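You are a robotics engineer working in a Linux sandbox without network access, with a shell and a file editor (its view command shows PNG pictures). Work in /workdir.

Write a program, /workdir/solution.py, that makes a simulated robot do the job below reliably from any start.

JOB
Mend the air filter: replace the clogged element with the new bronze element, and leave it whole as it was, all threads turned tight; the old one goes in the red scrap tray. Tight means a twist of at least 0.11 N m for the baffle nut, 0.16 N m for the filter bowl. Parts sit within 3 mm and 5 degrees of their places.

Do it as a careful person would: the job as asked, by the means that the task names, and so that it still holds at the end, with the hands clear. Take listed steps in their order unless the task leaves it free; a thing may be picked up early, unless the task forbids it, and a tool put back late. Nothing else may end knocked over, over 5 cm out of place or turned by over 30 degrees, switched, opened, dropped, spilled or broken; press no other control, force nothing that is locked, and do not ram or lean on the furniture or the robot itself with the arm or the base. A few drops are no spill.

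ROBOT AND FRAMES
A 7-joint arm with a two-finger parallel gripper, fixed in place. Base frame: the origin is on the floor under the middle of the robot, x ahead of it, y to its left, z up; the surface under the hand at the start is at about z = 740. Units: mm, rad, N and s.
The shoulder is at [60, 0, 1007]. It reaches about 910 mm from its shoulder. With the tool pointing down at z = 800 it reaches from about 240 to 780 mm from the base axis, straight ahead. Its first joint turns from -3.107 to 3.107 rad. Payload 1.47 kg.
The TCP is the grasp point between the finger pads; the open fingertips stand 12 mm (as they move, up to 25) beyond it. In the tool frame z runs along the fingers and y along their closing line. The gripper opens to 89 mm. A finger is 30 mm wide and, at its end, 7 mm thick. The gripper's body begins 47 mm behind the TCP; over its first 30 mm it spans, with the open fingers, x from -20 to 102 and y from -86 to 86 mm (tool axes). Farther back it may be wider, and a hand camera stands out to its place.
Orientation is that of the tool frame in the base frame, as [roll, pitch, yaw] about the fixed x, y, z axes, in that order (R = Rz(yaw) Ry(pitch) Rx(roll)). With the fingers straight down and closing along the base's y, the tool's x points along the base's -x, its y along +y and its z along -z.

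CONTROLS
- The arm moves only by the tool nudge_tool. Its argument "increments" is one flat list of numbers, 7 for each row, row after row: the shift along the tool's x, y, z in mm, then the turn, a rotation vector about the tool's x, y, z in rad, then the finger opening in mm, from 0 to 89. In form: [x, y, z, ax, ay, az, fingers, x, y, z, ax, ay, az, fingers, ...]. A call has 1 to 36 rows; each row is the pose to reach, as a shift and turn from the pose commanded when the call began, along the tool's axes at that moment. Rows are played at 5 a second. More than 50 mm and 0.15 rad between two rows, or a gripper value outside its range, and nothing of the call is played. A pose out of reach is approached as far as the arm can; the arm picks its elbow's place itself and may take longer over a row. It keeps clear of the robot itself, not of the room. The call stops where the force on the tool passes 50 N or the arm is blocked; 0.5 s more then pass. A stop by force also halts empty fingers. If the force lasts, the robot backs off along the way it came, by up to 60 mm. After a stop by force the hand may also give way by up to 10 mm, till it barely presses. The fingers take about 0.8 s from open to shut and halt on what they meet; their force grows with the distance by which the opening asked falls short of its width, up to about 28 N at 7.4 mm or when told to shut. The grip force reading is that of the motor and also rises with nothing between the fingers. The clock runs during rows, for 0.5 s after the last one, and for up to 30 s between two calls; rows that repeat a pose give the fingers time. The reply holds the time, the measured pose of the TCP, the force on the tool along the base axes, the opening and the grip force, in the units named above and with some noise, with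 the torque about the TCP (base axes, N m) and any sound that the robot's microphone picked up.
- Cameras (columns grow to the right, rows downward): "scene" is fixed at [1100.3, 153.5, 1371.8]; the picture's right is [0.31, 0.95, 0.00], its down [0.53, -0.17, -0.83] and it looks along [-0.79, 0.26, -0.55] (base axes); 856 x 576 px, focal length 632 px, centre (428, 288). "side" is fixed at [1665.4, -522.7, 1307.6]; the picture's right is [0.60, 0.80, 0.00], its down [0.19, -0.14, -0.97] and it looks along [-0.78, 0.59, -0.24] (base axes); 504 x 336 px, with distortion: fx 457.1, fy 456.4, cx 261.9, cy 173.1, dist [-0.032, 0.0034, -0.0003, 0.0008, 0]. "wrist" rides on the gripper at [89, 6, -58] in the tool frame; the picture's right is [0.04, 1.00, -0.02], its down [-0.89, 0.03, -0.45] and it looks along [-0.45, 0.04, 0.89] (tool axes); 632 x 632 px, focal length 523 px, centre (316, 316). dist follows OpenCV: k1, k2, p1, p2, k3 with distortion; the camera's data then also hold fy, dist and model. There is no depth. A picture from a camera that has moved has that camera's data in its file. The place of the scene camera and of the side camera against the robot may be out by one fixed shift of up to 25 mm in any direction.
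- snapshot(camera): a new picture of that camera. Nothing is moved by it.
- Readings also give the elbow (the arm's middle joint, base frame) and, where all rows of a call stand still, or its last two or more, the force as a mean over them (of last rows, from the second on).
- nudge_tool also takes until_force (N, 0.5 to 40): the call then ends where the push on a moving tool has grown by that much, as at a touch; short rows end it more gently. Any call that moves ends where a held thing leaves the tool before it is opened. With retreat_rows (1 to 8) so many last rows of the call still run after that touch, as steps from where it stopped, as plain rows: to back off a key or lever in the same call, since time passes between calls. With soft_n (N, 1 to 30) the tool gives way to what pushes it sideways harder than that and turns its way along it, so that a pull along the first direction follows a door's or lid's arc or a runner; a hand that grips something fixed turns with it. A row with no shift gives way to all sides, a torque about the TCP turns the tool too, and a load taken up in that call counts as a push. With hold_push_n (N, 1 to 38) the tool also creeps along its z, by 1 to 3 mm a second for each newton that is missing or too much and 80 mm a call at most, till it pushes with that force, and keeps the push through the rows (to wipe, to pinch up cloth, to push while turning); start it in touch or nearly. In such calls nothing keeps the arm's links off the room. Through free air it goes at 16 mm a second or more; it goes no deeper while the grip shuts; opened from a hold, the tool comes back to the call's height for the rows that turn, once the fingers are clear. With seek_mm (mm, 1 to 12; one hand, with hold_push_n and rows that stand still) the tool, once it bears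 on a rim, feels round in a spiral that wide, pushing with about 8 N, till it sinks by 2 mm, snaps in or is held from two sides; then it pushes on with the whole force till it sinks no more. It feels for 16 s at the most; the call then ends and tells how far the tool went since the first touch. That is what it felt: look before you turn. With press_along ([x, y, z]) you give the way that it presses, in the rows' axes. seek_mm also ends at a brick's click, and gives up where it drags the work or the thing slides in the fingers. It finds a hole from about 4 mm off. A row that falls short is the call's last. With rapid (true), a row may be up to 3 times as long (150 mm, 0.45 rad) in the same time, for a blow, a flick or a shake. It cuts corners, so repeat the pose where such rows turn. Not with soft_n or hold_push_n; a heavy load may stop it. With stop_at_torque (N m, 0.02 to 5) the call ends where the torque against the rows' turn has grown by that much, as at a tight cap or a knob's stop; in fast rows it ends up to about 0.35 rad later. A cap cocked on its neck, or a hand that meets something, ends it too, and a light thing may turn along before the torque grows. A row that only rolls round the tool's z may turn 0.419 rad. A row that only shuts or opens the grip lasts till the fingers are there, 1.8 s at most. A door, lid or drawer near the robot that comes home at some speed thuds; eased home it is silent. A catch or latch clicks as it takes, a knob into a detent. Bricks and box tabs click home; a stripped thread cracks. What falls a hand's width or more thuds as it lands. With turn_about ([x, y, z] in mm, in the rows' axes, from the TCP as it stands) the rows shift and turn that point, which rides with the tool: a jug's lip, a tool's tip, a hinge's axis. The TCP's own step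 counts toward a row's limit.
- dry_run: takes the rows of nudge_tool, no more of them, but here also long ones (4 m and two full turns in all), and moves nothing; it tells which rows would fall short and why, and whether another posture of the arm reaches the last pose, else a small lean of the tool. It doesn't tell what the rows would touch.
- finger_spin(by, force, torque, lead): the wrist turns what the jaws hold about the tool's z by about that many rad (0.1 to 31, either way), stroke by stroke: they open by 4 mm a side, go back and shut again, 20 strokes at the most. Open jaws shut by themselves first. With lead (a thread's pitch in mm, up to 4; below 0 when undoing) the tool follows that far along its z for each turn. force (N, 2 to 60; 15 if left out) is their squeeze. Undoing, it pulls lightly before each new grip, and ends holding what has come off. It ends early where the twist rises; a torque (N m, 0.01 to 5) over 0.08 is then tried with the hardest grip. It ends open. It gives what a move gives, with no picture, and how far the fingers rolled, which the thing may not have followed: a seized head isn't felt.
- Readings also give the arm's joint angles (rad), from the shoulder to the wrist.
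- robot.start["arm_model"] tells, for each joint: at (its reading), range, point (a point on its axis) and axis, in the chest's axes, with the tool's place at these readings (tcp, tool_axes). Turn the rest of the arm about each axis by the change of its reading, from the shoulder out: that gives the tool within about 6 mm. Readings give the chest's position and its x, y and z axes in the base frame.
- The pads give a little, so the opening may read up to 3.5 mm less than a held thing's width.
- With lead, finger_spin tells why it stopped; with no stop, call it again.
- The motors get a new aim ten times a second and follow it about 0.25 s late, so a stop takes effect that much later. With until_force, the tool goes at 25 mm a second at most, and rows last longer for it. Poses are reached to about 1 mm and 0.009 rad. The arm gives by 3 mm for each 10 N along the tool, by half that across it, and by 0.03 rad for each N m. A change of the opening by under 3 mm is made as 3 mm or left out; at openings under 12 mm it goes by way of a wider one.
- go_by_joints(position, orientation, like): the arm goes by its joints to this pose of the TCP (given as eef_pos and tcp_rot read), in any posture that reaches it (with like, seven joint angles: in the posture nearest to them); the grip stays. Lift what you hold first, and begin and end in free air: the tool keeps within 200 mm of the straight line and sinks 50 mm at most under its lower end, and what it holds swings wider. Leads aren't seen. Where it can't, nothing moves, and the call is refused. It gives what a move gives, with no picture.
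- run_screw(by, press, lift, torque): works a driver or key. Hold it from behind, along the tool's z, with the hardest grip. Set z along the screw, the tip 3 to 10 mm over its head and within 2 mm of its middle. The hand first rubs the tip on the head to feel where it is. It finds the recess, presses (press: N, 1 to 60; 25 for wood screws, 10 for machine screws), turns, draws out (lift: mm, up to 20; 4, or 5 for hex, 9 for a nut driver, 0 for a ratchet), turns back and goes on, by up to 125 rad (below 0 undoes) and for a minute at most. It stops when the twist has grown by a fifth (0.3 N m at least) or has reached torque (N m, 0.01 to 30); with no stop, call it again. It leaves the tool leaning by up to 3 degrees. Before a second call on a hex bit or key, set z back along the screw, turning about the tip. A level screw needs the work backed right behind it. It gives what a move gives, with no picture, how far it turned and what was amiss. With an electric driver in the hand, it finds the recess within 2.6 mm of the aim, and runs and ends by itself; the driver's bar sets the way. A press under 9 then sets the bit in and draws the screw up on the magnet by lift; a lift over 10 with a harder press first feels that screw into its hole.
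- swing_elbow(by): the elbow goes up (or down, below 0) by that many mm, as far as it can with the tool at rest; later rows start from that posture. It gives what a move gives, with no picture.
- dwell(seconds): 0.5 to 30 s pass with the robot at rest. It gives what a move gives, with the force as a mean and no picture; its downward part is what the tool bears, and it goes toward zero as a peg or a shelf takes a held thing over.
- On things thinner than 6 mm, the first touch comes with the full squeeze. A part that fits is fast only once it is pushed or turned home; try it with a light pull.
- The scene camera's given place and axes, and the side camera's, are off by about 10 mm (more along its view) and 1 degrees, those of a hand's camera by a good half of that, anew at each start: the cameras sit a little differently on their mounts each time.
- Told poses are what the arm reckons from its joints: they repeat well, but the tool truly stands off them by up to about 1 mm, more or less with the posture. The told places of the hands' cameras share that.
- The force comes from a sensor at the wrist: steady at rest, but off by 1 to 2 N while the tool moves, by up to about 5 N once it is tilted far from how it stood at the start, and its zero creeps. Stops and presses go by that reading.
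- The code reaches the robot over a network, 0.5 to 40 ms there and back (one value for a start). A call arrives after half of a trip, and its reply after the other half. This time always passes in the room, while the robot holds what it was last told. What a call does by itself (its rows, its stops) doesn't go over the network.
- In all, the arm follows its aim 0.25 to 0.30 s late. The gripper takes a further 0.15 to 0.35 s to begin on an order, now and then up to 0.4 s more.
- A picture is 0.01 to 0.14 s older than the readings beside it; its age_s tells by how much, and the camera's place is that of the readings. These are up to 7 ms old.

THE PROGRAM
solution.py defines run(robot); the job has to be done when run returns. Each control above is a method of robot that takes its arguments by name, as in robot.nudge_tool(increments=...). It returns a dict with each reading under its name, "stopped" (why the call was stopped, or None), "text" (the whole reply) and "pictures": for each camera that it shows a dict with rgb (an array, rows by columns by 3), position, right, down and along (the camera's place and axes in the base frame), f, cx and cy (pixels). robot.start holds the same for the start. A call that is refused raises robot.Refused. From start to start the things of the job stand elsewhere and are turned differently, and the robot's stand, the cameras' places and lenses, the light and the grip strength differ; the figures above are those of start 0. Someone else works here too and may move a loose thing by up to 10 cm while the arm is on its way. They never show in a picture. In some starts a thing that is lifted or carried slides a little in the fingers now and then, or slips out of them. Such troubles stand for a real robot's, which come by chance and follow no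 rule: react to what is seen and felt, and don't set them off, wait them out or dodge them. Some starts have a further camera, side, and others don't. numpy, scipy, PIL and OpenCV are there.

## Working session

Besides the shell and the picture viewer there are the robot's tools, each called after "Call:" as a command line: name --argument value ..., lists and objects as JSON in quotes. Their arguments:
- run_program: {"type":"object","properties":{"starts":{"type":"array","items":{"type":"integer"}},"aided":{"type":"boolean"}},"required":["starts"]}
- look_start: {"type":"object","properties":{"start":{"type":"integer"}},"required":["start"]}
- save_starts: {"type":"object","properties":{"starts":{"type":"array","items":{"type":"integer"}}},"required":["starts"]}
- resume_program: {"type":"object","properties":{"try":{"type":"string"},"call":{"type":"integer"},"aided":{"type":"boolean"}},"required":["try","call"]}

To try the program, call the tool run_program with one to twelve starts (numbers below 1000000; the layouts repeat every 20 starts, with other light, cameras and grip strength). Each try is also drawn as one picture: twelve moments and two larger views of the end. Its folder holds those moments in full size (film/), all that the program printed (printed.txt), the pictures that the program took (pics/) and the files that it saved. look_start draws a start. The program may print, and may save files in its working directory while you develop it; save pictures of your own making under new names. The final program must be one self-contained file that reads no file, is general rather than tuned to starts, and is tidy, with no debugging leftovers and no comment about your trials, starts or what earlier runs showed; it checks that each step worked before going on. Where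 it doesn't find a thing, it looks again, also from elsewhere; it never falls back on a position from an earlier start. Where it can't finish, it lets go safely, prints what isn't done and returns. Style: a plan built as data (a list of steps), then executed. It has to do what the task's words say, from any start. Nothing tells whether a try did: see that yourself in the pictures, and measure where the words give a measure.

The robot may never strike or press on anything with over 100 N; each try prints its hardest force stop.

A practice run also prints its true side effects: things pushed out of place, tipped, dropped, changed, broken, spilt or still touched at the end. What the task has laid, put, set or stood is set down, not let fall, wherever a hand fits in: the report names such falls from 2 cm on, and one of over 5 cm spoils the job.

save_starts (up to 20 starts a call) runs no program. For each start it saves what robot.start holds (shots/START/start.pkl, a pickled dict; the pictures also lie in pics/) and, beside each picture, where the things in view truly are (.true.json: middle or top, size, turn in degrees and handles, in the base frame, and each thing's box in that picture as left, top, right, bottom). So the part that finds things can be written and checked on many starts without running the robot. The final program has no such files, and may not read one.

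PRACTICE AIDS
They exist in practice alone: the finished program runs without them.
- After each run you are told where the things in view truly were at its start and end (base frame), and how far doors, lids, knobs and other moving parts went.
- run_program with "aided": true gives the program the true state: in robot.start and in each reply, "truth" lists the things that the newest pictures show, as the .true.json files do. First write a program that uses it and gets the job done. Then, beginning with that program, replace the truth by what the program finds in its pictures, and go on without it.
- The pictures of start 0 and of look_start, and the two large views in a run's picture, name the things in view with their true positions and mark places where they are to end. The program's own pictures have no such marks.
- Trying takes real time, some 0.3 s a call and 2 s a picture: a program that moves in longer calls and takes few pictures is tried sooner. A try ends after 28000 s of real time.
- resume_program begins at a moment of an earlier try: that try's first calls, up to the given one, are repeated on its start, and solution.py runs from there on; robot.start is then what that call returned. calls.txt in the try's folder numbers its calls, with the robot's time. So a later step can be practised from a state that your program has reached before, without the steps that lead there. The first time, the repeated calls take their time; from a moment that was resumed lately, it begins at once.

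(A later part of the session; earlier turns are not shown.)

View /workdir/tmp/scene0.png

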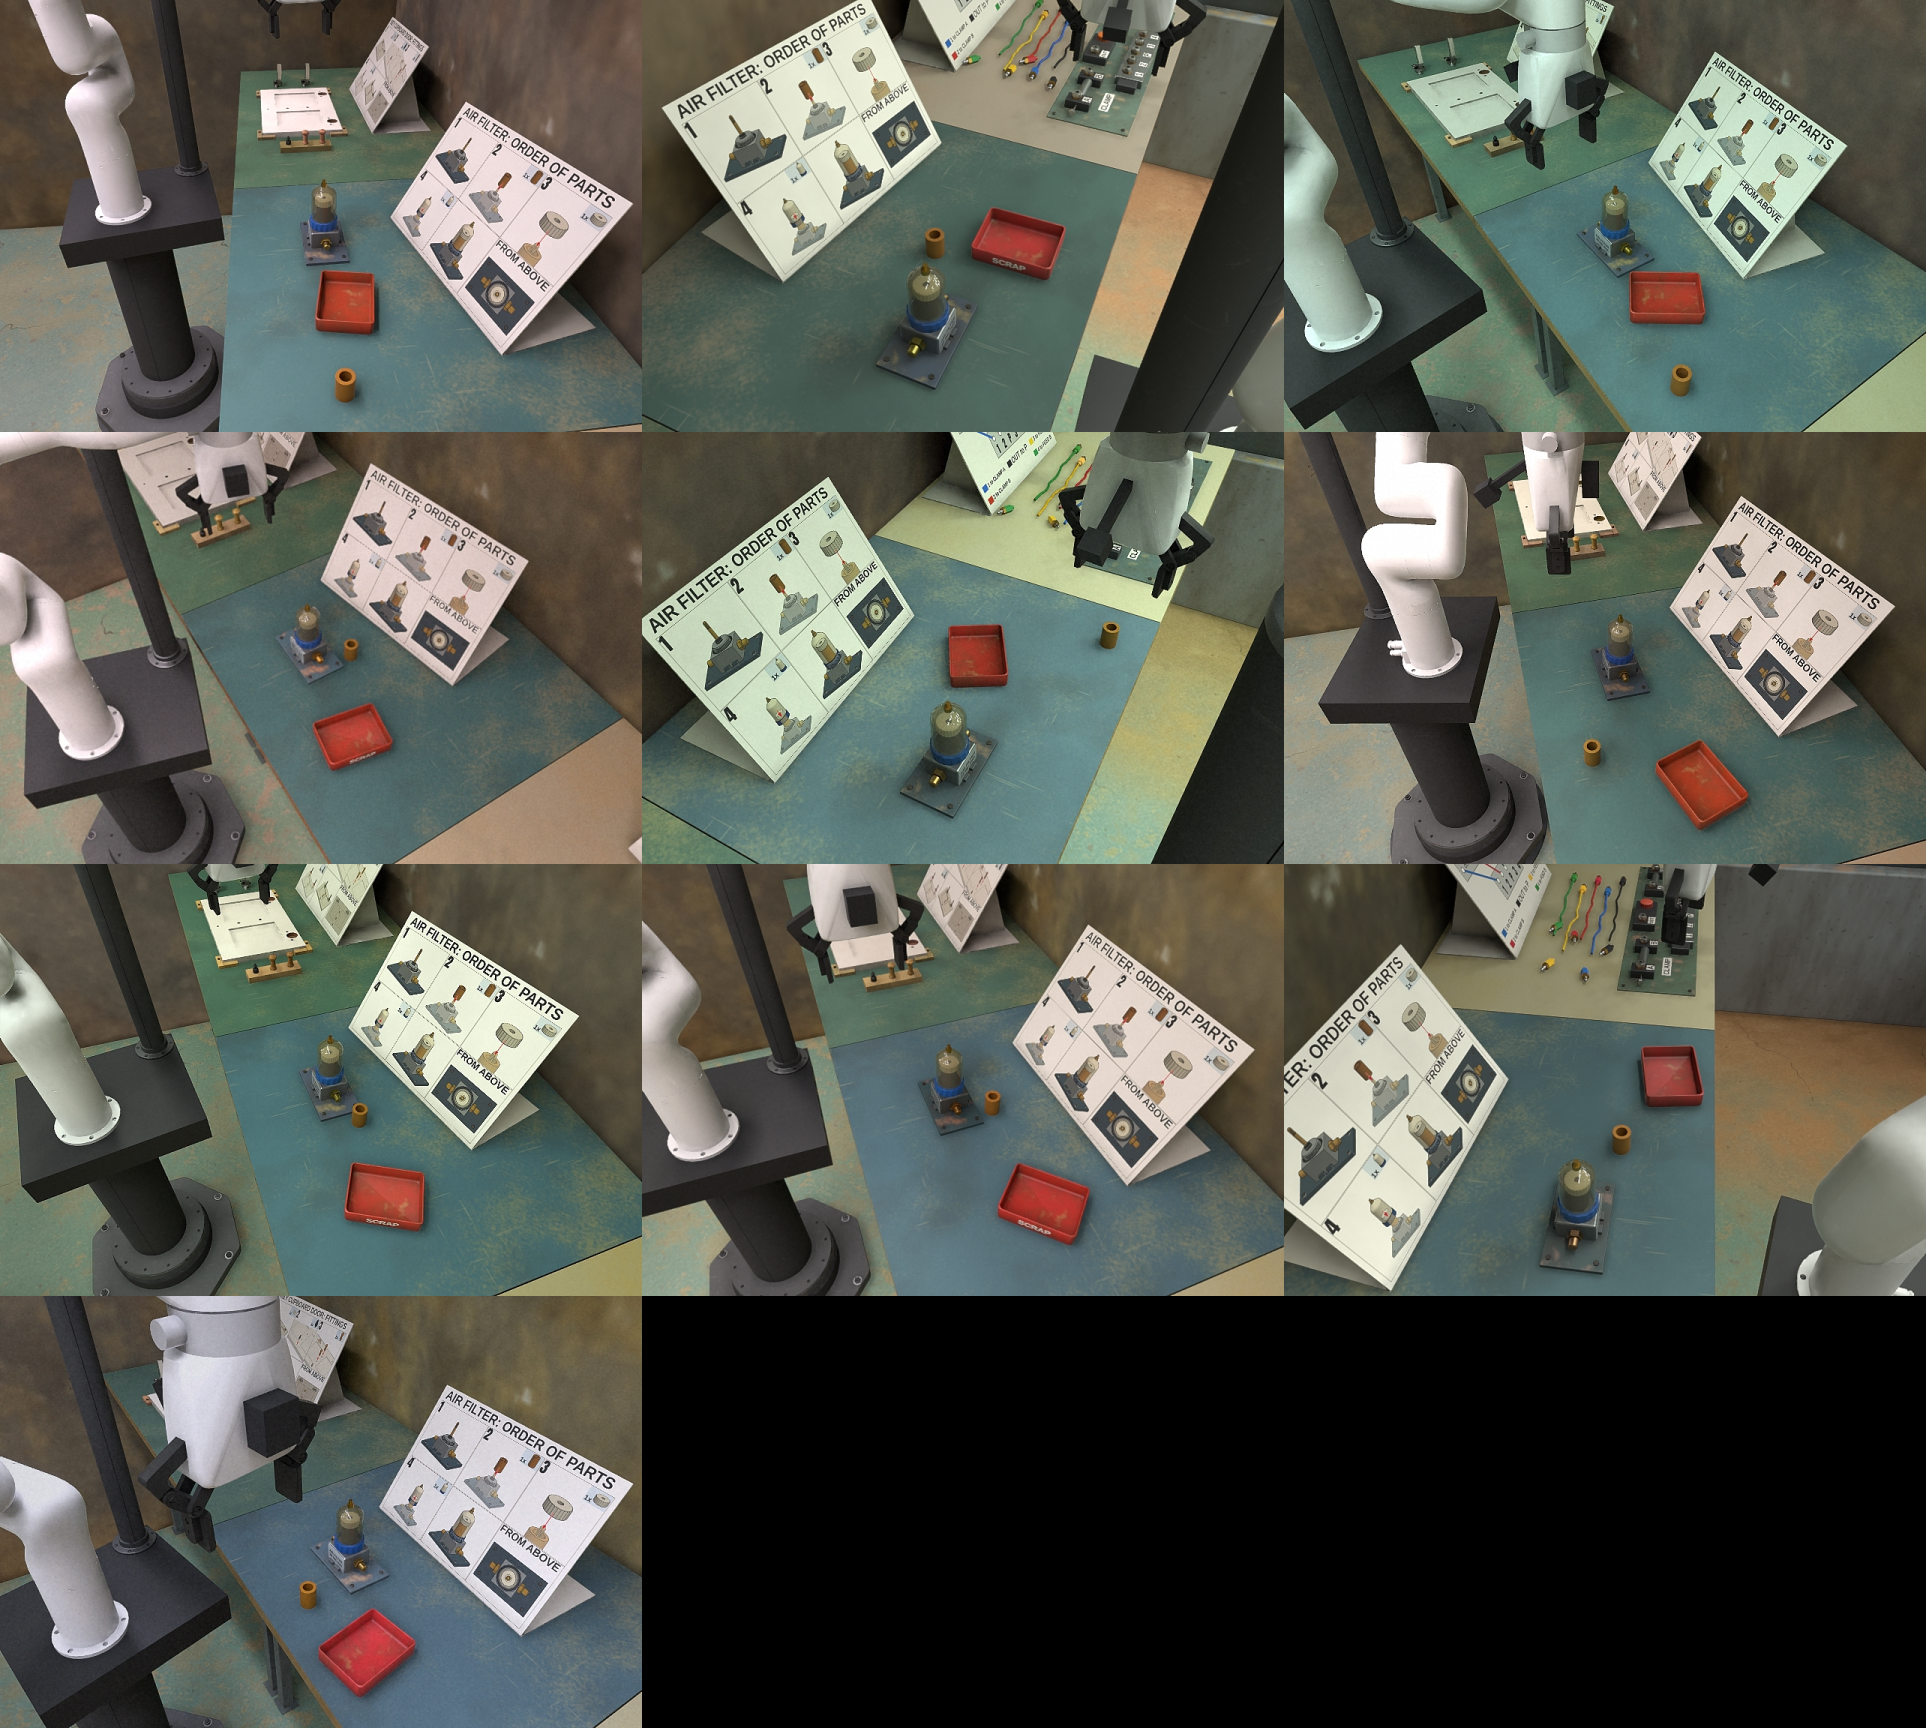

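View /workdir/tmp/wrist.png

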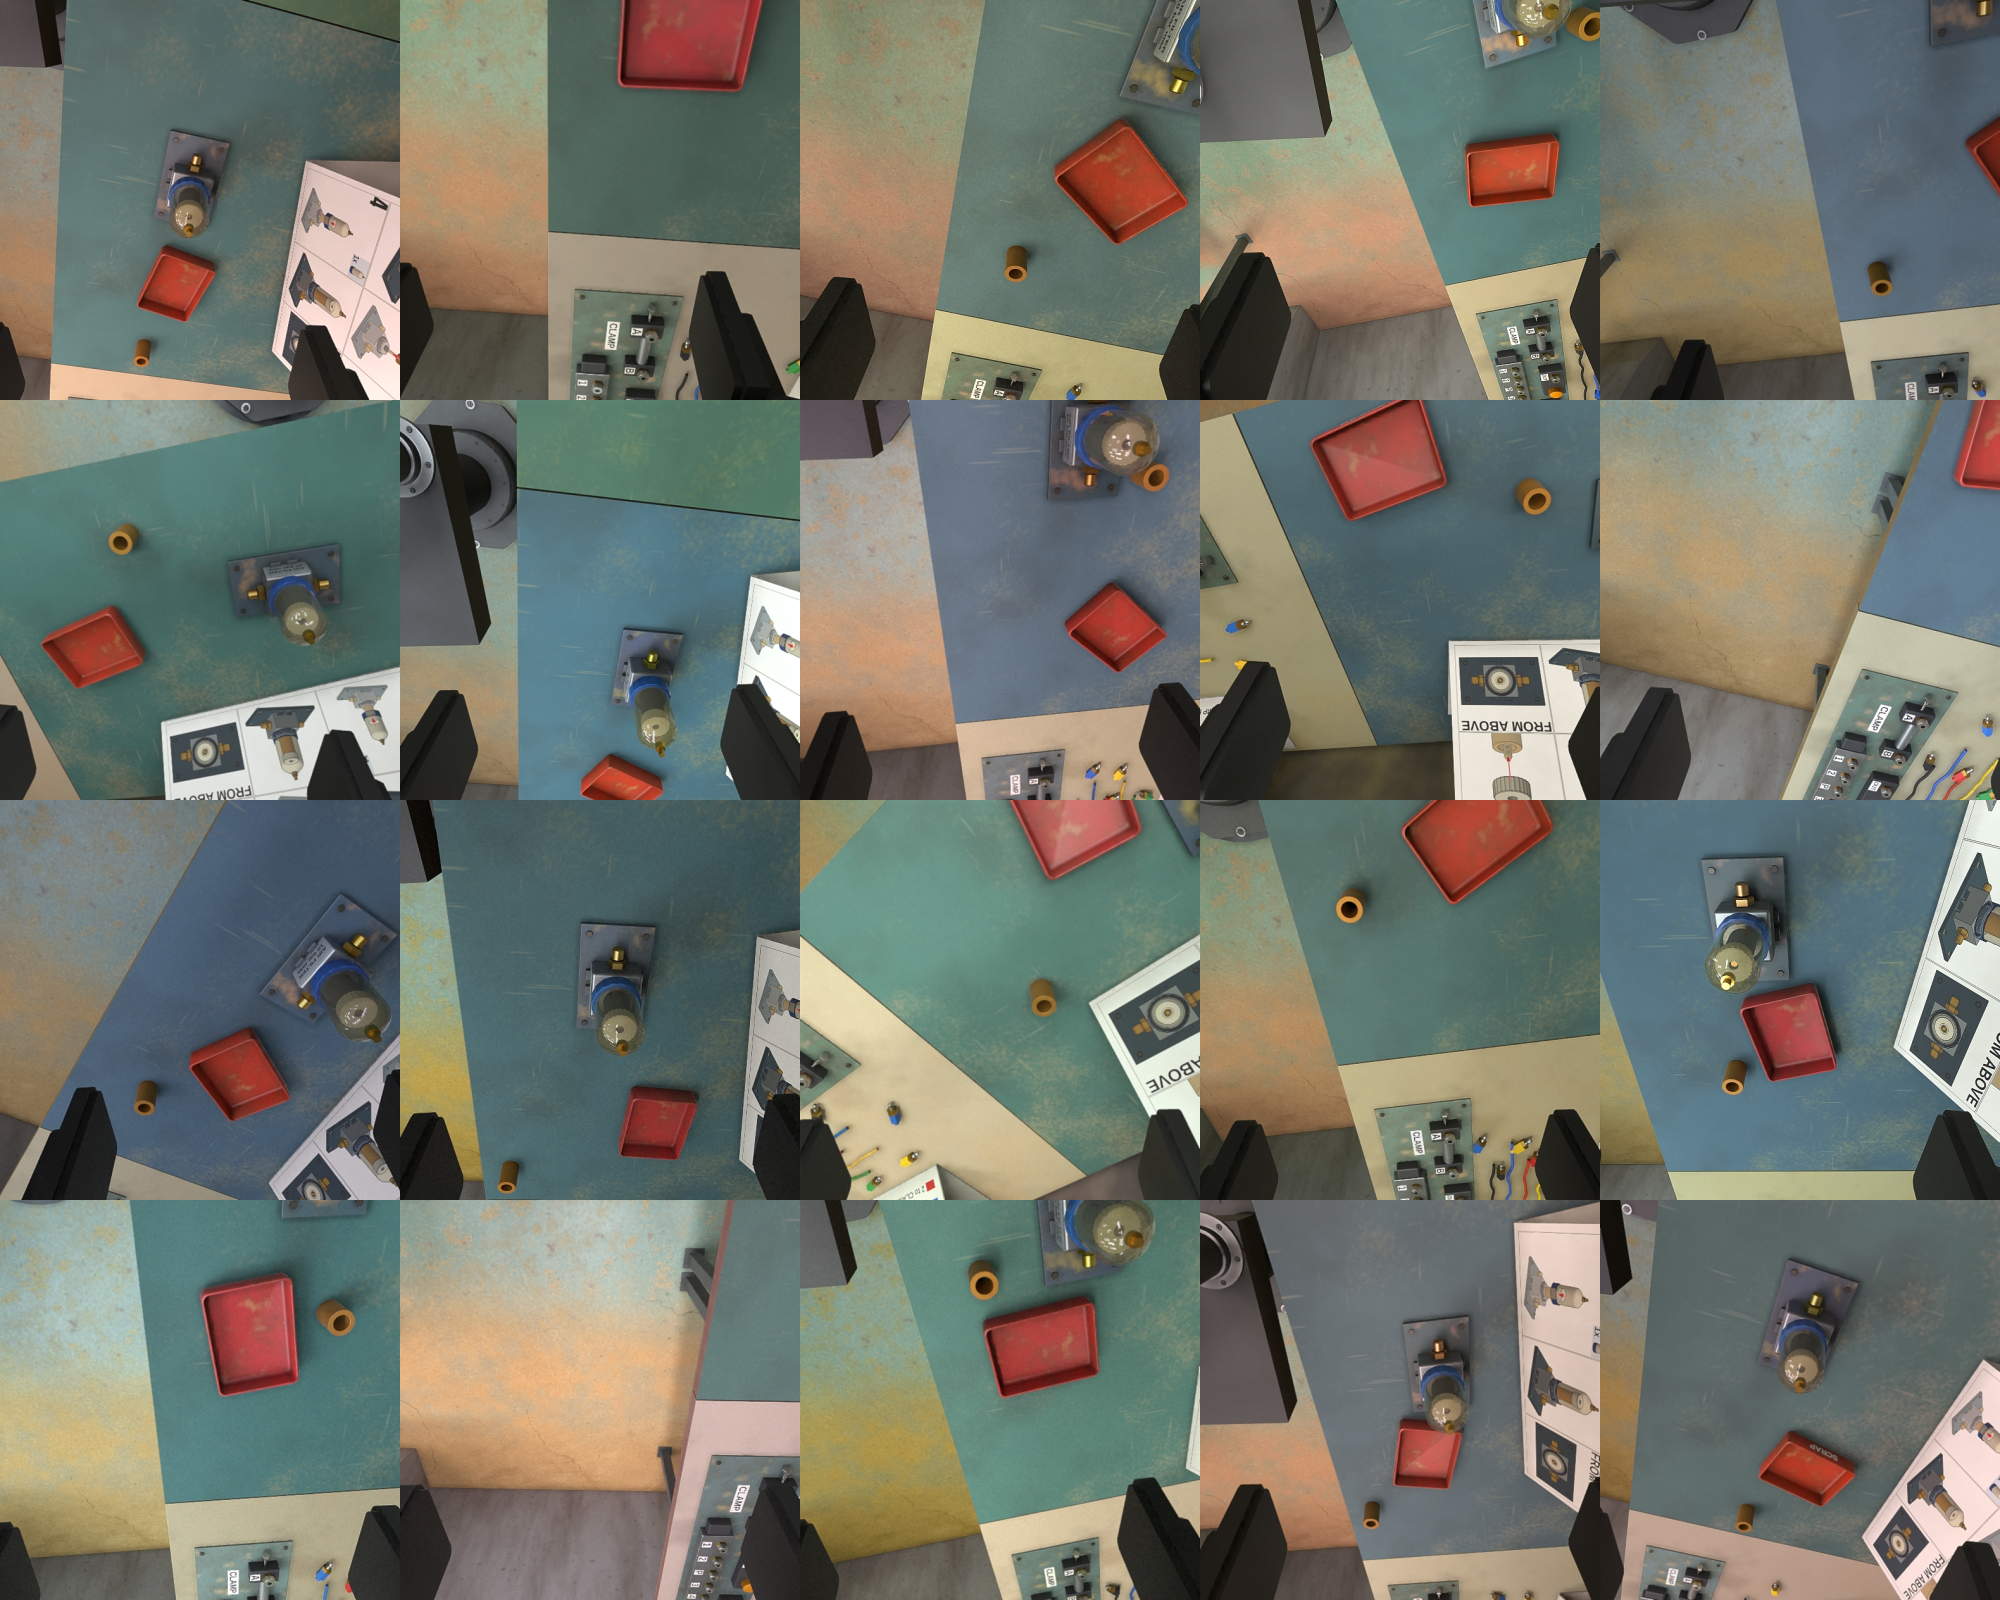

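```bash
cd /workdir; python3 -c "
import pickle,json,cv2
import numpy as np
S=[pickle.load(open(f'shots/{i}/start.pkl','rb')) for i in range(20)]
a=S[1]['pictures']['scene']['rgb'][0:390,10:420]
a=cv2.resize(a,None,fx=2.5,fy=2.5,interpolation=cv2.INTER_CUBIC)
b=S[1]['pictures']['scene']['rgb'][330:525,290:460]
b=cv2.resize(b,None,fx=5,fy=5,interpolation=cv2.INTER_CUBIC)
cv2.imwrite('tmp/a.png',np.hstack([a,b])[:,:,::-1])
k=1
rows=[np.hstack([cv2.resize(S[k*10+r*3+c]['pictures']['scene']['rgb'],(535,360),interpolation=cv2.INTER_AREA) if r*3+c<10 else np.zeros((360,535,3),np.uint8) for c in range(3)]) for r in range(4)]
cv2.imwrite(f'tmp/scene{k}.png',np.vstack(rows)[:,:,::-1])
"
```

```text
(no output)
```

View /workdir/tmp/a.png

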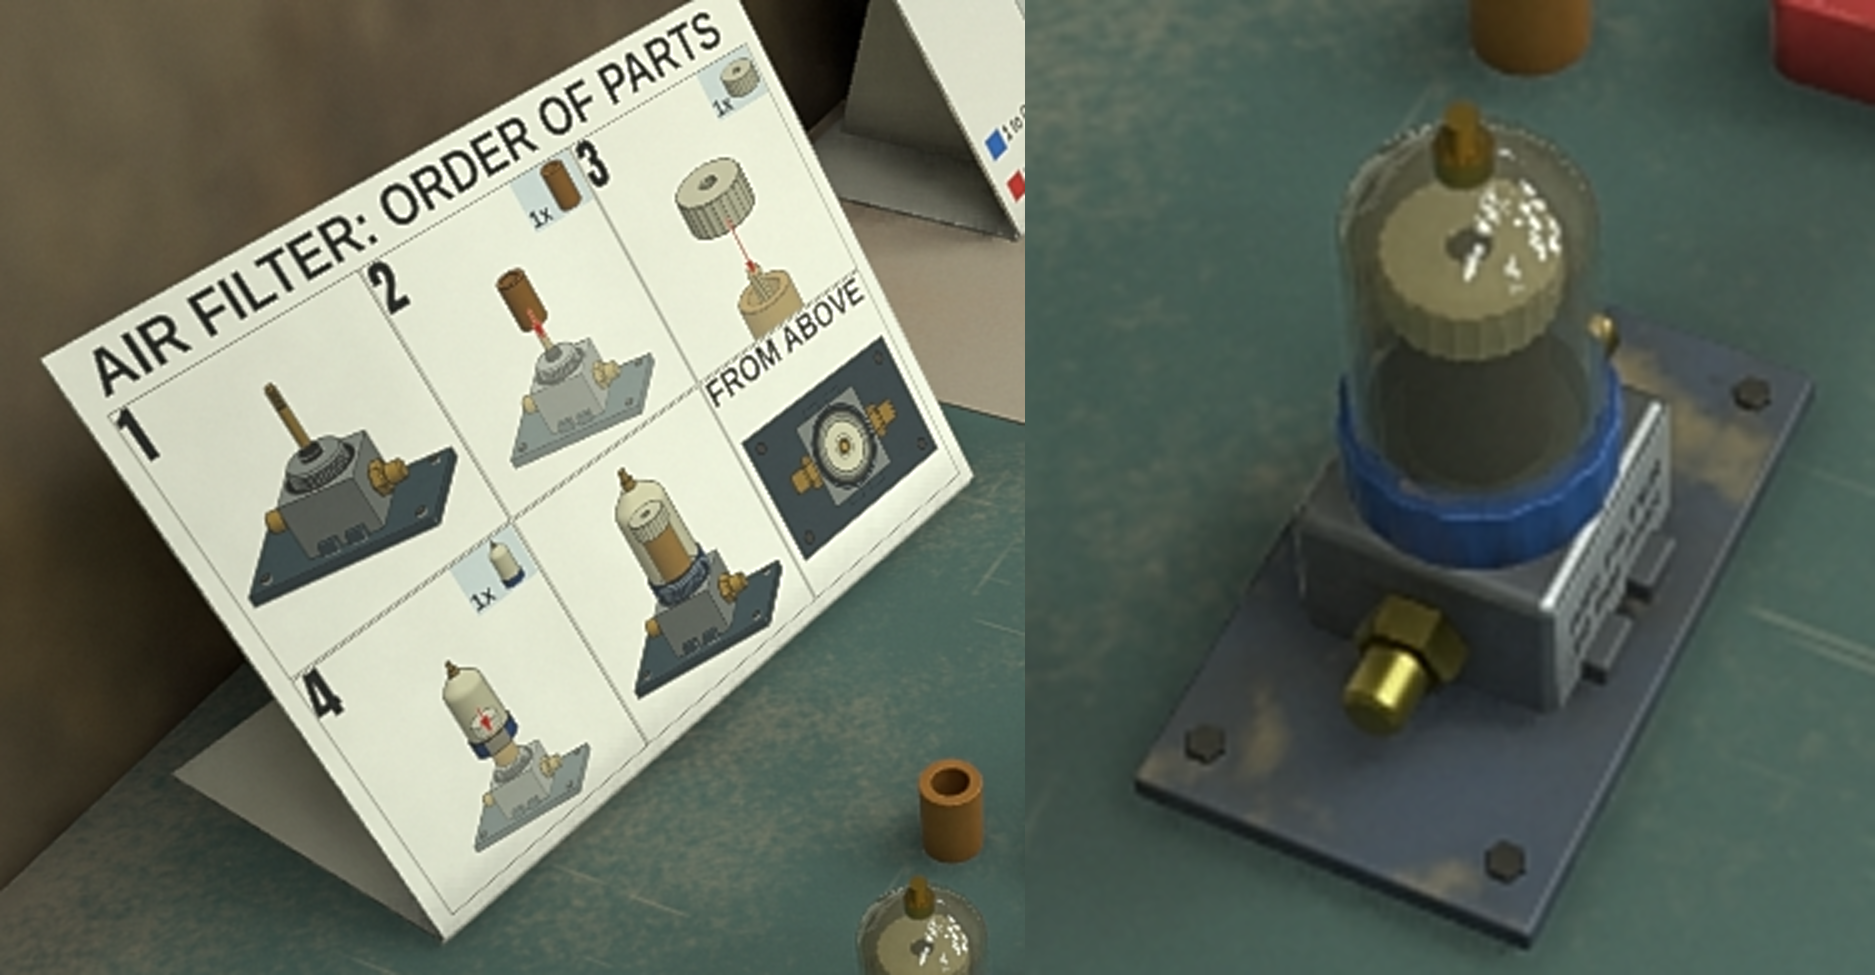

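View /workdir/tmp/scene1.png

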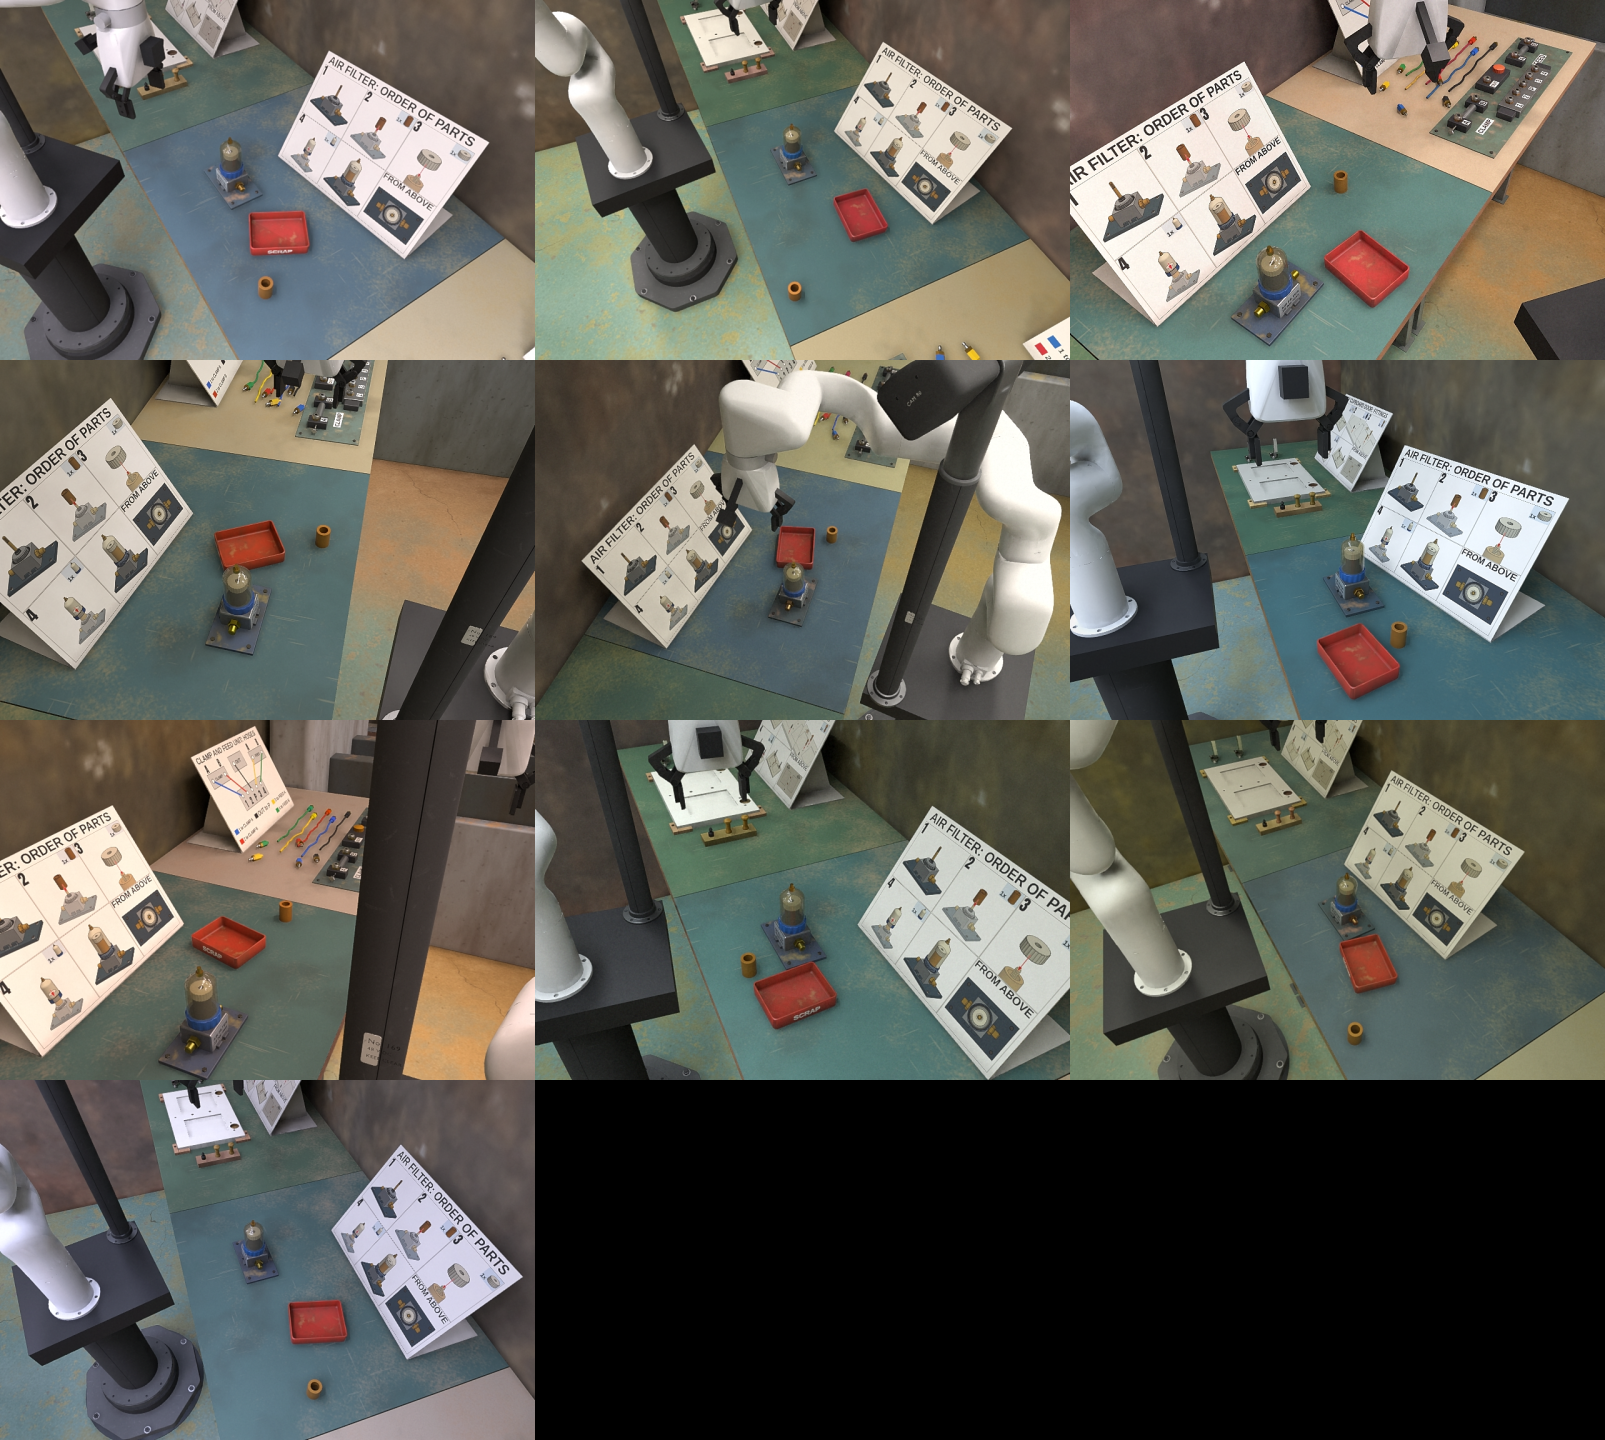

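```bash
cd /workdir; mkdir -p dev; cat > dev/lib0.py <<'EOF'
import math, pickle
import numpy as np, cv2
from scipy.spatial.transform import Rotation as Rot

def down(yaw):
    return Rot.from_euler('xyz', [math.pi, 0, yaw]).as_matrix()
def wrap(a): return (a + math.pi) % (2*math.pi) - math.pi

class Arm:
    def __init__(s, robot):
        s.r = robot; s.st = robot.start; s.open = 89.0 if robot.start['grip_width']>80 else 0.0; s.truth = {}; s.n=0
        s.take(robot.start)
    def take(s, rep):
        if 'eef_pos' in rep: s.st = rep
        t = rep.get('truth')
        if t:
            for th in (t['things'] if isinstance(t, dict) else t): s.truth[th['name']] = th
        return rep
    @property
    def p(s): return np.array(s.st['eef_pos'], float)
    @property
    def R(s): return Rot.from_euler('xyz', s.st['tcp_rot']).as_matrix()
    @property
    def yaw(s): return math.atan2(s.R[1,0], s.R[0,0])
    def show(s, tag):
        st = s.st
        print(tag, 't',st['time'], st['eef_pos'], st['tcp_rot'], 'F', st['wrist_force'], 'T', st['wrist_torque'], 'w', st['grip_width'], st['grasp_force'], 'j7', st['joint angles'][6], 'stop', st['stopped'])
    def nudge(s, rows, **kw):
        return s.take(s.r.nudge_tool(increments=[float(v) for r in rows for v in r], **kw))
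    def move(s, p, rel=None, yaw=None, step=40, opening=None, **kw):
        """rel: yaw relative to the azimuth of p"""
        p = np.array(p, float)
        if opening is not None: s.open = opening
        az0 = math.atan2(s.p[1], s.p[0]-60); az1 = math.atan2(p[1], p[0]-60)
        j7 = s.st['joint angles'][6]
        if rel is not None: yaw = az1 + rel
        if yaw is None: yaw = s.yaw
        dy = wrap(yaw - s.yaw)
        pred = j7 + wrap(az1-az0) - dy
        if pred > math.pi: dy += 2*math.pi
        if pred < -math.pi: dy -= 2*math.pi
        R = s.R
        d = R.T @ (p - s.p)
        tilt = Rot.from_matrix(R.T @ down(s.yaw))
        n = max(1, math.ceil(np.linalg.norm(d)/step), math.ceil(abs(dy)/0.14))
        if n > 36:
            s.move((s.p+p)/2, yaw=s.yaw+dy/2, step=step, **kw)
            return s.move(p, yaw=yaw, step=step, **kw)
        rows = []
        for i in range(1, n+1):
            f = i/n
            rv = (Rot.from_rotvec(tilt.as_rotvec()*f) * Rot.from_rotvec([0,0,-dy*f])).as_rotvec()
            rows.append([*(d*f), *rv, s.open])
        return s.nudge(rows, **kw)
    def grip(s, w, n=1):
        s.open = w
        return s.nudge([[0,0,0,0,0,0,w]]*n)
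    def snap(s, cam='wrist', save=None):
        rep = s.take(s.r.snapshot(camera=cam))
        if save: pickle.dump(rep, open(f'{save}.pkl','wb'))
        return rep['pictures'][cam]
EOF
cat > dev/e1.py <<'EOF'
def run(robot):
    a = Arm(robot)
    print(a.truth)
    b = a.truth['filter bowl']; x,y,_ = b['centre']; top = b['foot_top_z'][1]
    T = a.truth['bronze element']['foot_top_z'][0]
    rep=a.move([x,y,top+150], rel=2.4); print(rep['text']); print(rep.keys(), list(rep['pictures']))
    for k,rel in enumerate([2.4,0.8,-0.8,-2.4]):
        a.move([x,y,top+40], rel=rel); a.show('view')
        a.move([x,y,top+40], rel=rel); a.show('view')
        a.snap(save=f'v{k}')
    a.move([x,y,top+40], rel=-1.5)
    a.move([x,y,top-38], rel=-1.5, until_force=5); a.show('down')
    a.snap('scene'); a.snap()
    print(a.grip(40,3)['text'])
    print(a.grip(70,3)['text'])
    rep=a.take(robot.finger_spin(by=-6.0, force=25, lead=-2.0)); print(rep['text'])
    a.snap('scene'); print(a.truth['filter bowl'])
EOF
cat dev/lib0.py dev/e1.py > solution.py
```

```text
(no output)
```

Call:
run_program --starts '[0]' --aided true

```text
start 0: the program ran to its end; ended at 49 s after 21 calls; force stops 0; side effects: none; picture: runs/002_start0/film.png
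truly, at the start (base frame, mm): bronze element middle [691.0, 326.0, 761.0], turned -160.0 degrees; baffle nut middle [323.0, 412.0, 848.0], turned -100.0 degrees; filter bowl middle [323.0, 412.0, 843.0], turned -110.0 degrees; clogged element middle [323.0, 412.0, 819.0], turned -11.0 degrees; red scrap tray top [520.0, 391.0, 744.0], turned 157.0 degrees
truly, at the end (base frame, mm): bronze element middle [691.0, 326.0, 761.0], turned -160.0 degrees; baffle nut middle [323.0, 412.0, 848.0], turned -100.0 degrees; filter bowl middle [323.0, 412.0, 844.0], turned -126.0 degrees; clogged element middle [323.0, 412.0, 819.0], turned -11.0 degrees; red scrap tray top [520.0, 391.0, 744.0], turned 157.0 degrees; scrap tray middle [520.0, 391.0, 755.0], turned 157.0 degrees; filter leaflet middle [491.0, 687.0, 873.0], turned 1.0 degrees
.405 stop None
view t 3.3 [322.7, 411.8, 936.6] [-3.141, -0.003, -2.885] F [-0.1, 0.1, 0.1] T [-0.01, -0.02, 0.0] w 88.9 0.1 j7 -2.403 stop None
view t 6.3 [322.6, 412.5, 936.4] [-3.14, -0.003, 1.806] F [0.0, 0.1, -0.1] T [-0.02, 0.0, 0.0] w 88.9 0.1 j7 -0.815 stop None
view t 7.1 [323.5, 412.2, 935.3] [3.136, 0.002, 1.801] F [0.0, 0.1, 0.0] T [0.0, -0.01, 0.0] w 88.9 0.0 j7 -0.801 stop None
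view t 10.1 [323.0, 412.0, 935.8] [-3.142, 0.004, 0.204] F [0.1, -0.1, -0.1] T [0.02, -0.01, 0.0] w 88.9 0.0 j7 0.785 stop None
view t 10.8 [323.0, 412.0, 935.8] [-3.142, 0.004, 0.204] F [0.0, -0.1, -0.2] T [0.01, -0.01, 0.0] w 88.9 0.0 j7 0.785 stop None
view t 13.8 [323.1, 411.5, 936.6] [-3.133, 0.0, -1.402] F [0.2, 0.1, -0.1] T [-0.02, 0.02, 0.0] w 88.9 0.1 j7 2.398 stop None
view t 14.6 [323.5, 412.4, 935.7] [-3.142, 0.005, -1.391] F [0.3, 0.0, 0.1] T [0.0, 0.04, 0.0] w 88.9 0.2 j7 2.379 stop None
down t 20.2 [323.2, 411.8, 857.7] [3.14, 0.002, -0.498] F [0.1, 0.1, 0.1] T [-0.02, 0.02, 0.0] w 88.9 0.1 j7 1.484 stop None
time: 22.4
eef_pos: [323.3, 411.9, 857.9]
tcp_rot: [3.14, 0.002, -0.498]
wrist_force: [0.8, 1.0, 0.3]
mean force: [0.45, 0.5, 0.11]
wrist_torque: [0.0, 0.02, 0.0]
grip_width: 51.5
grasp_force: 27.9
joint angles: [1.07, 0.204, -0.07, 2.122, 0.021, 0.817, 1.485]
elbow: [116.2, 94.9, 1282.9]
joints allow a turn about the tool's z of: [1.571, -4.712]
chest position: [0.1, -0.1, 1007.1]
chest axes: [[1.0, 0.0, 0.0], [0.0, 1.0, 0.0], [0.0, 0.0, 1.0]]
time: 24.0
eef_pos: [323.0, 411.0, 857.9]
tcp_rot: [3.14, 0.002, -0.498]
wrist_force: [0.1, 0.3, 0.0]
mean force: [0.35, 0.61, 0.07]
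wrist_torque: [-0.05, 0.02, 0.0]
grip_width: 69.9
grasp_force: 0.0
joint angles: [1.07, 0.202, -0.072, 2.126, 0.021, 0.815, 1.484]
elbow: [116.0, 95.0, 1283.9]
joints allow a turn about the tool's z of: [1.571, -4.712]
chest position: [0.1, -0.1, 1007.1]
chest axes: [[1.0, 0.0, 0.0], [0.0, 1.0, 0.0], [0.0, 0.0, 1.0]]
time: 49.5
eef_pos: [323.0, 411.9, 860.5]
tcp_rot: [3.14, 0.002, 2.355]
wrist_force: [0.1, 0.1, -0.1]
mean force: [0.14, 0.12, -0.13]
wrist_torque: [-0.02, 0.01, 0.0]
grip_width: 64.7
grasp_force: 0.1
joint angles: [0.668, 0.209, 0.346, 2.122, -0.101, 0.822, -1.278]
elbow: [135.0, 82.1, 1283.1]
chest position: [0.1, -0.1, 1007.1]
chest axes: [[1.0, 0.0, 0.0], [0.0, 1.0, 0.0], [0.0, 0.0, 1.0]]
fingers rolled: -6.004
strokes: 3
{'name': 'filter bowl', 'centre': [323.0, 412.0, 844.0], 'size': [58.0, 58.0, 106.0], 'yaw': -126.0, 'tilt': 0, 'foot_top_z': [791.0, 897.0]}
```

```bash
cd /workdir; ls -R runs/002_start0 | head -70; head -c 2500 runs/002_start0/printed.txt; cat runs/002_start0/calls.txt | cut -c1-150 | head -30
```

```text
runs/002_start0:
calls.txt
film
film.png
pics
printed.txt
solution.py
v0.pkl
v1.pkl
v2.pkl
v3.pkl

runs/002_start0/film:
00_0s.png
01_6s.png
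02_6s.png
03_14s.png
04_20s.png
05_20s.png
06_20s.png
07_20s.png
08_49s.png
09_49s.png
10_49s.png
11_49s.png

runs/002_start0/pics:
000_scene.json
000_scene.png
000_side.json
000_side.png
000_wrist.json
000_wrist.png
004_wrist.json
004_wrist.png
008_wrist.json
008_wrist.png
011_wrist.json
011_wrist.png
015_wrist.json
015_wrist.png
019_scene.json
019_scene.png
020_wrist.json
020_wrist.png
025_scene.json
025_scene.png
{'bronze element': {'name': 'bronze element', 'centre': [691.0, 326.0, 761.0], 'size': [30.0, 29.0, 42.0], 'yaw': -160.0, 'tilt': 0, 'foot_top_z': [740.0, 782.0]}, 'baffle nut': {'name': 'baffle nut', 'centre': [323.0, 412.0, 848.0], 'size': [35.0, 35.0, 14.0], 'yaw': -100.0, 'tilt': 0, 'foot_top_z': [841.0, 855.0]}, 'filter bowl': {'name': 'filter bowl', 'centre': [323.0, 412.0, 843.0], 'size': [58.0, 58.0, 106.0], 'yaw': -110.0, 'tilt': 0, 'foot_top_z': [790.0, 896.0]}, 'clogged element': {'name': 'clogged element', 'centre': [323.0, 412.0, 819.0], 'size': [30.0, 29.0, 42.0], 'yaw': -11.0, 'tilt': 0, 'foot_top_z': [798.0, 840.0]}, 'red scrap tray': {'name': 'red scrap tray', 'top': [520.0, 391.0, 744.0], 'size': [120.0, 90.0], 'yaw': 157.0}}
time: 1.4
eef_pos: [323.4, 411.5, 1046.2]
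tcp_rot: [3.138, -0.002, -2.885]
wrist_force: [0.1, -0.2, 0.1]
wrist_torque: [0.03, -0.01, 0.01]
grip_width: 88.9
grasp_force: 0.1
joint angles: [1.093, 0.031, -0.094, 1.778, 0.007, 1.333, -2.402]
elbow: [92.9, 52.0, 1297.9]
joints allow a turn about the tool's z of: [5.411, -0.524]
chest position: [0.1, -0.2, 1007.1]
chest axes: [[1.0, 0.0, 0.0], [0.0, 1.0, 0.0001], [0.0, -0.0001, 1.0]]
dict_keys(['stopped', 'text', 'time', 'eef_pos', 'tcp_rot', 'wrist_force', 'wrist_torque', 'grip_width', 'grasp_force', 'joint angles', 'elbow', "joints allow a turn about the tool's z of", 'chest position', 'chest axes', 'truth', 'pictures']) []
view t 2.6 [323.0, 411.8, 935.5] [-3.136, 0.002, -2.876] F [-0.5, 0.0, 0.0] T [-0.01, -0.08, -0.01] w 88.9 0.1 j7 -2.405 stop None
view t 3.3 [322.7, 411.8, 936.6] [-3.141, -0.003, -2.885] F [-0.1, 0.1, 0.1] T [-0.01, -0.02, 0.0] w 88.9 0.1 j7 -2.403 stop None
view t 6.3 [322.6, 412.5, 936.4] [-3.14, -0.003, 1.806] F [0.0, 0.1, -0.1] T [-0.02, 0.0, 0.0] w 88.9 0.1 j7 -0.815 stop None
view t 7.1 [323.5, 412.2, 935.3] [3.136, 0.002, 1.801] F [0.0, 0.1, 0.0] T [0.0, -0.01, 0.0] w 88.9 0.0 j7 -0.801 stop None
view t 10.1 [323.0, 412.0, 935.8] [-3.142, 0.004, 0.204] F [0.1, -0.1, -0.1] T [0.02, -0.01, 0.0] w 88.9 0.0 j7 0.785 stop None
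view t 10.8 [323.0, 412.0, 935.8] [-3.142, 0.004, 0.204] F [0.0, -0.1, -0.2] T [0.01, -0.01, 0.0] w 88.9 0.0 j7 0.785 stop None
view t 13.8 [323.1, 411.5, 936.6] [-3.133, 0.0, -1.402] F [0.2, 0.1, -0.1] T [-0.02, 0.02, 0.0] w 88.9 0.1 j7 2.398 stop None
view t 14.6 [323.5, 412.4, 935.7] [-3.142, 0.005, -1.391] F [0.3, 0.0, 0.1] T [0.0, 0.04, 0.0] w 88.9 0.2 j7 2.379 stop None
down t 20.2 [323.2, 411.8, 857.7] [3.14, 0.002, 1 1.4 s nudge_tool
2 2.6 s nudge_tool
3 3.3 s nudge_tool
4 3.3 s snapshot
5 6.3 s nudge_tool
6 7.1 s nudge_tool
7 7.1 s snapshot
8 10.1 s nudge_tool
9 10.8 s nudge_tool
10 10.8 s snapshot
11 13.8 s nudge_tool
12 14.6 s nudge_tool
13 14.6 s snapshot
14 16.6 s nudge_tool
15 20.2 s nudge_tool
16 20.2 s snapshot
17 20.3 s snapshot
18 22.4 s nudge_tool
19 24.0 s nudge_tool
20 49.5 s finger_spin
21 49.5 s snapshot
```

View /workdir/runs/002_start0/film.png

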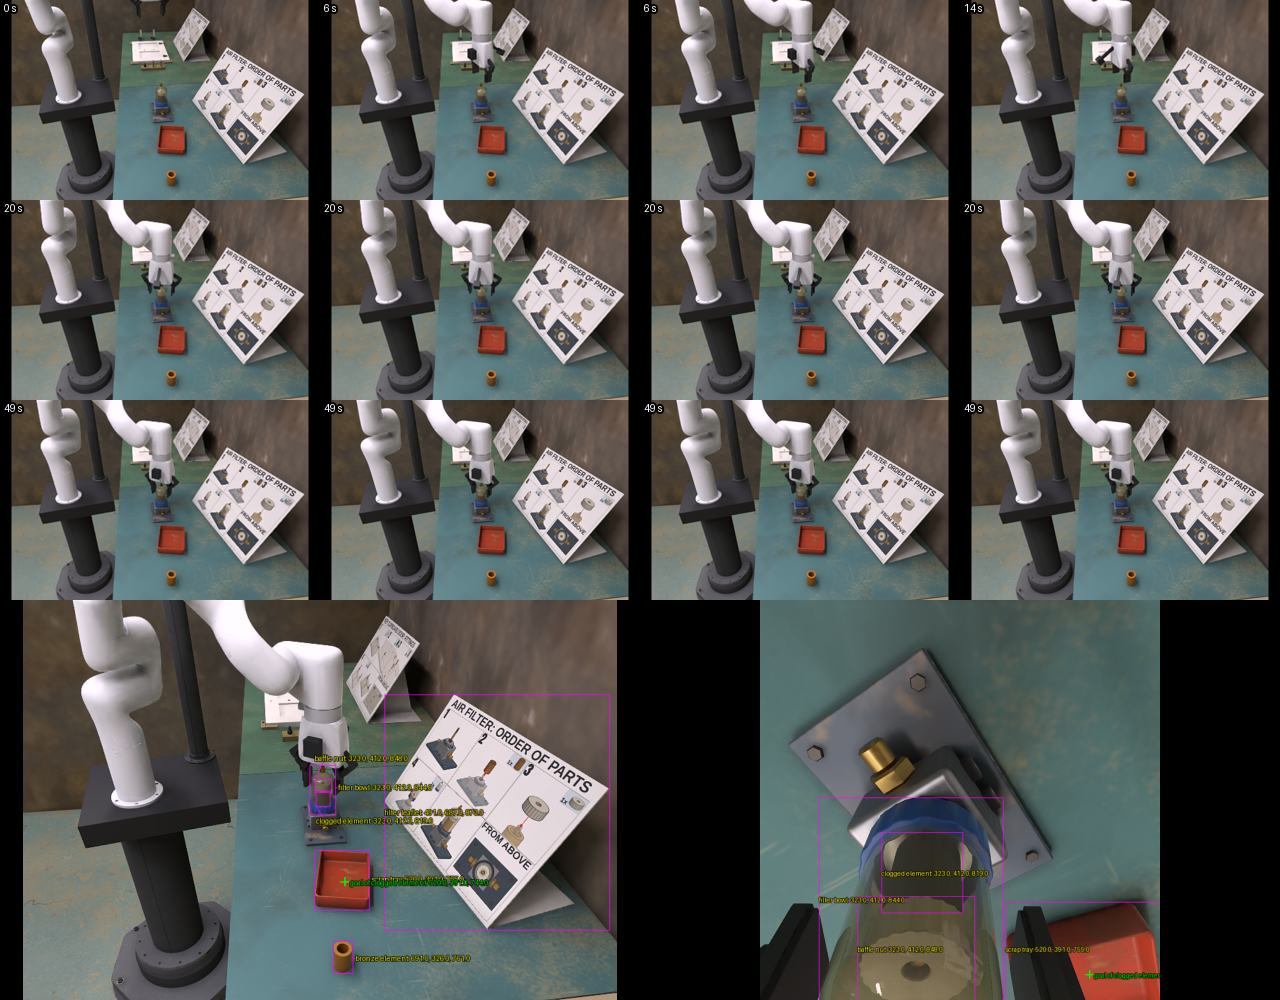

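```bash
cd /workdir; cat > dev/e2.py <<'EOF'
def extra(rep):
    return ' | '.join(l for l in rep['text'].split('\n') if not l.startswith(('time','eef','tcp','wrist_','joint','elbow','chest','grip_w','grasp_f')))
def tr(a,*names):
    for n in names:
        t=a.truth.get(n); print('   TRUE',n,t and (t['centre'],t['yaw'],t['tilt']))
def run(robot):
    a = Arm(robot); a.open=65
    T=740; x,y=323,412
    for i in range(6):
        rep=a.take(robot.finger_spin(by=-6.283, force=25, lead=-1.5)); a.show('spin'); print(extra(rep), [k for k in rep.keys()][12:])
        a.snap('scene'); tr(a,'filter bowl')
        if rep['grasp_force']>5: break
    a.open=0
    a.move([x,y,a.p[2]+85],step=10); a.show('lifted'); a.snap('wrist'); a.snap('scene'); tr(a,'filter bowl')
    a.move([x-130,y+20,a.p[2]]); 
    a.move([x-130,y+20,T+85]); a.show('low')
    rep=a.move([x-130,y+20,T+50],step=2,until_force=3); a.show('touch'); print(extra(rep))
    a.grip(89,3); a.move([x-130,y+20,T+200]); a.snap(); a.snap('scene'); tr(a,'filter bowl')
    a.move([x,y,T+200],rel=-1.5); a.move([x,y,T+150]); a.snap(); 
    a.move([x,y,T+122],opening=55); a.show('nut'); a.snap()
EOF
cat dev/lib0.py dev/e2.py > solution.py
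```

```text
(no output)
```

Call:
resume_program --try "002_start0" --call 21 --aided true

```text
start 0: the program ran to its end; ended at 118 s after 19 calls; force stops 0; side effects: none; picture: runs/003_start0/film.png
truly, at the start (base frame, mm): bronze element middle [691.0, 326.0, 761.0], turned -160.0 degrees; baffle nut middle [323.0, 412.0, 848.0], turned -100.0 degrees; filter bowl middle [323.0, 412.0, 843.0], turned -110.0 degrees; clogged element middle [323.0, 412.0, 819.0], turned -11.0 degrees; red scrap tray top [520.0, 391.0, 744.0], turned 157.0 degrees
truly, at the end (base frame, mm): bronze element middle [691.0, 326.0, 761.0], turned -160.0 degrees; baffle nut middle [323.0, 412.0, 848.0], turned -100.0 degrees; filter bowl middle [192.0, 432.0, 793.0], turned -4.0 degrees; clogged element middle [323.0, 412.0, 819.0], turned -11.0 degrees; red scrap tray top [520.0, 391.0, 744.0], turned 157.0 degrees; scrap tray middle [520.0, 391.0, 755.0], turned 157.0 degrees; filter leaflet middle [491.0, 687.0, 873.0], turned 1.0 degrees
spin t 88.8 [323.2, 411.6, 862.8] [3.136, -0.002, 2.354] F [0.5, 0.1, -0.1] T [-0.02, 0.06, 0.01] w 64.7 0.1 j7 -1.145 stop None
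mean force: [0.41, 0.2, -0.24] | fingers rolled: -6.283 | strokes: 4 ['chest position', 'chest axes', 'fingers rolled', 'strokes', 'truth', 'pictures']
   TRUE filter bowl ([323.0, 412.0, 846.0], -126.0, 0)
spin t 97.0 [322.2, 412.1, 867.7] [-3.14, 0.009, -1.832] F [0.5, 0.1, -1.3] T [-0.02, 0.08, 0.02] w 51.5 27.4 j7 -2.965 stop it has come off its thread and is still held
fingers rolled: -2.094 | strokes: 2 | stopped: it has come off its thread and is still held ['chest axes', 'fingers rolled', 'strokes', 'truth', 'pictures']
   TRUE filter bowl ([323.0, 412.0, 851.0], -5.0, 1)
lifted t 99.4 [323.2, 411.9, 953.0] [-3.14, 0.002, -1.832] F [0.4, 0.4, -1.1] T [-0.06, 0.07, 0.01] w 51.5 27.8 j7 -2.95 stop None
   TRUE filter bowl ([323.0, 412.0, 936.0], -5.0, 1)
low t 102.3 [191.8, 432.2, 825.2] [3.14, 0.0, -1.832] F [0.2, 0.0, -0.8] T [0.0, 0.03, 0.01] w 51.5 26.8 j7 -2.604 stop None
touch t 105.0 [192.3, 432.5, 810.0] [3.141, 0.0, -1.832] F [0.7, -0.2, 0.3] T [-0.03, -0.02, 0.0] w 51.5 27.6 j7 -2.583 stop stopped in row 11: the force on the tool changed by as much as was asked; the commanded pose now lies on the row's line, as far along as the tool got
stopped in row 11: the force on the tool changed by as much as was asked; the commanded pose now lies on the row's line, as far along as the tool got
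   TRUE filter bowl ([192.0, 432.0, 793.0], -4.0, 0)
nut t 118.3 [323.3, 412.1, 862.3] [-3.14, -0.007, -0.497] F [0.3, 0.3, -0.1] T [-0.04, 0.03, 0.01] w 54.9 0.0 j7 1.728 stop None
```

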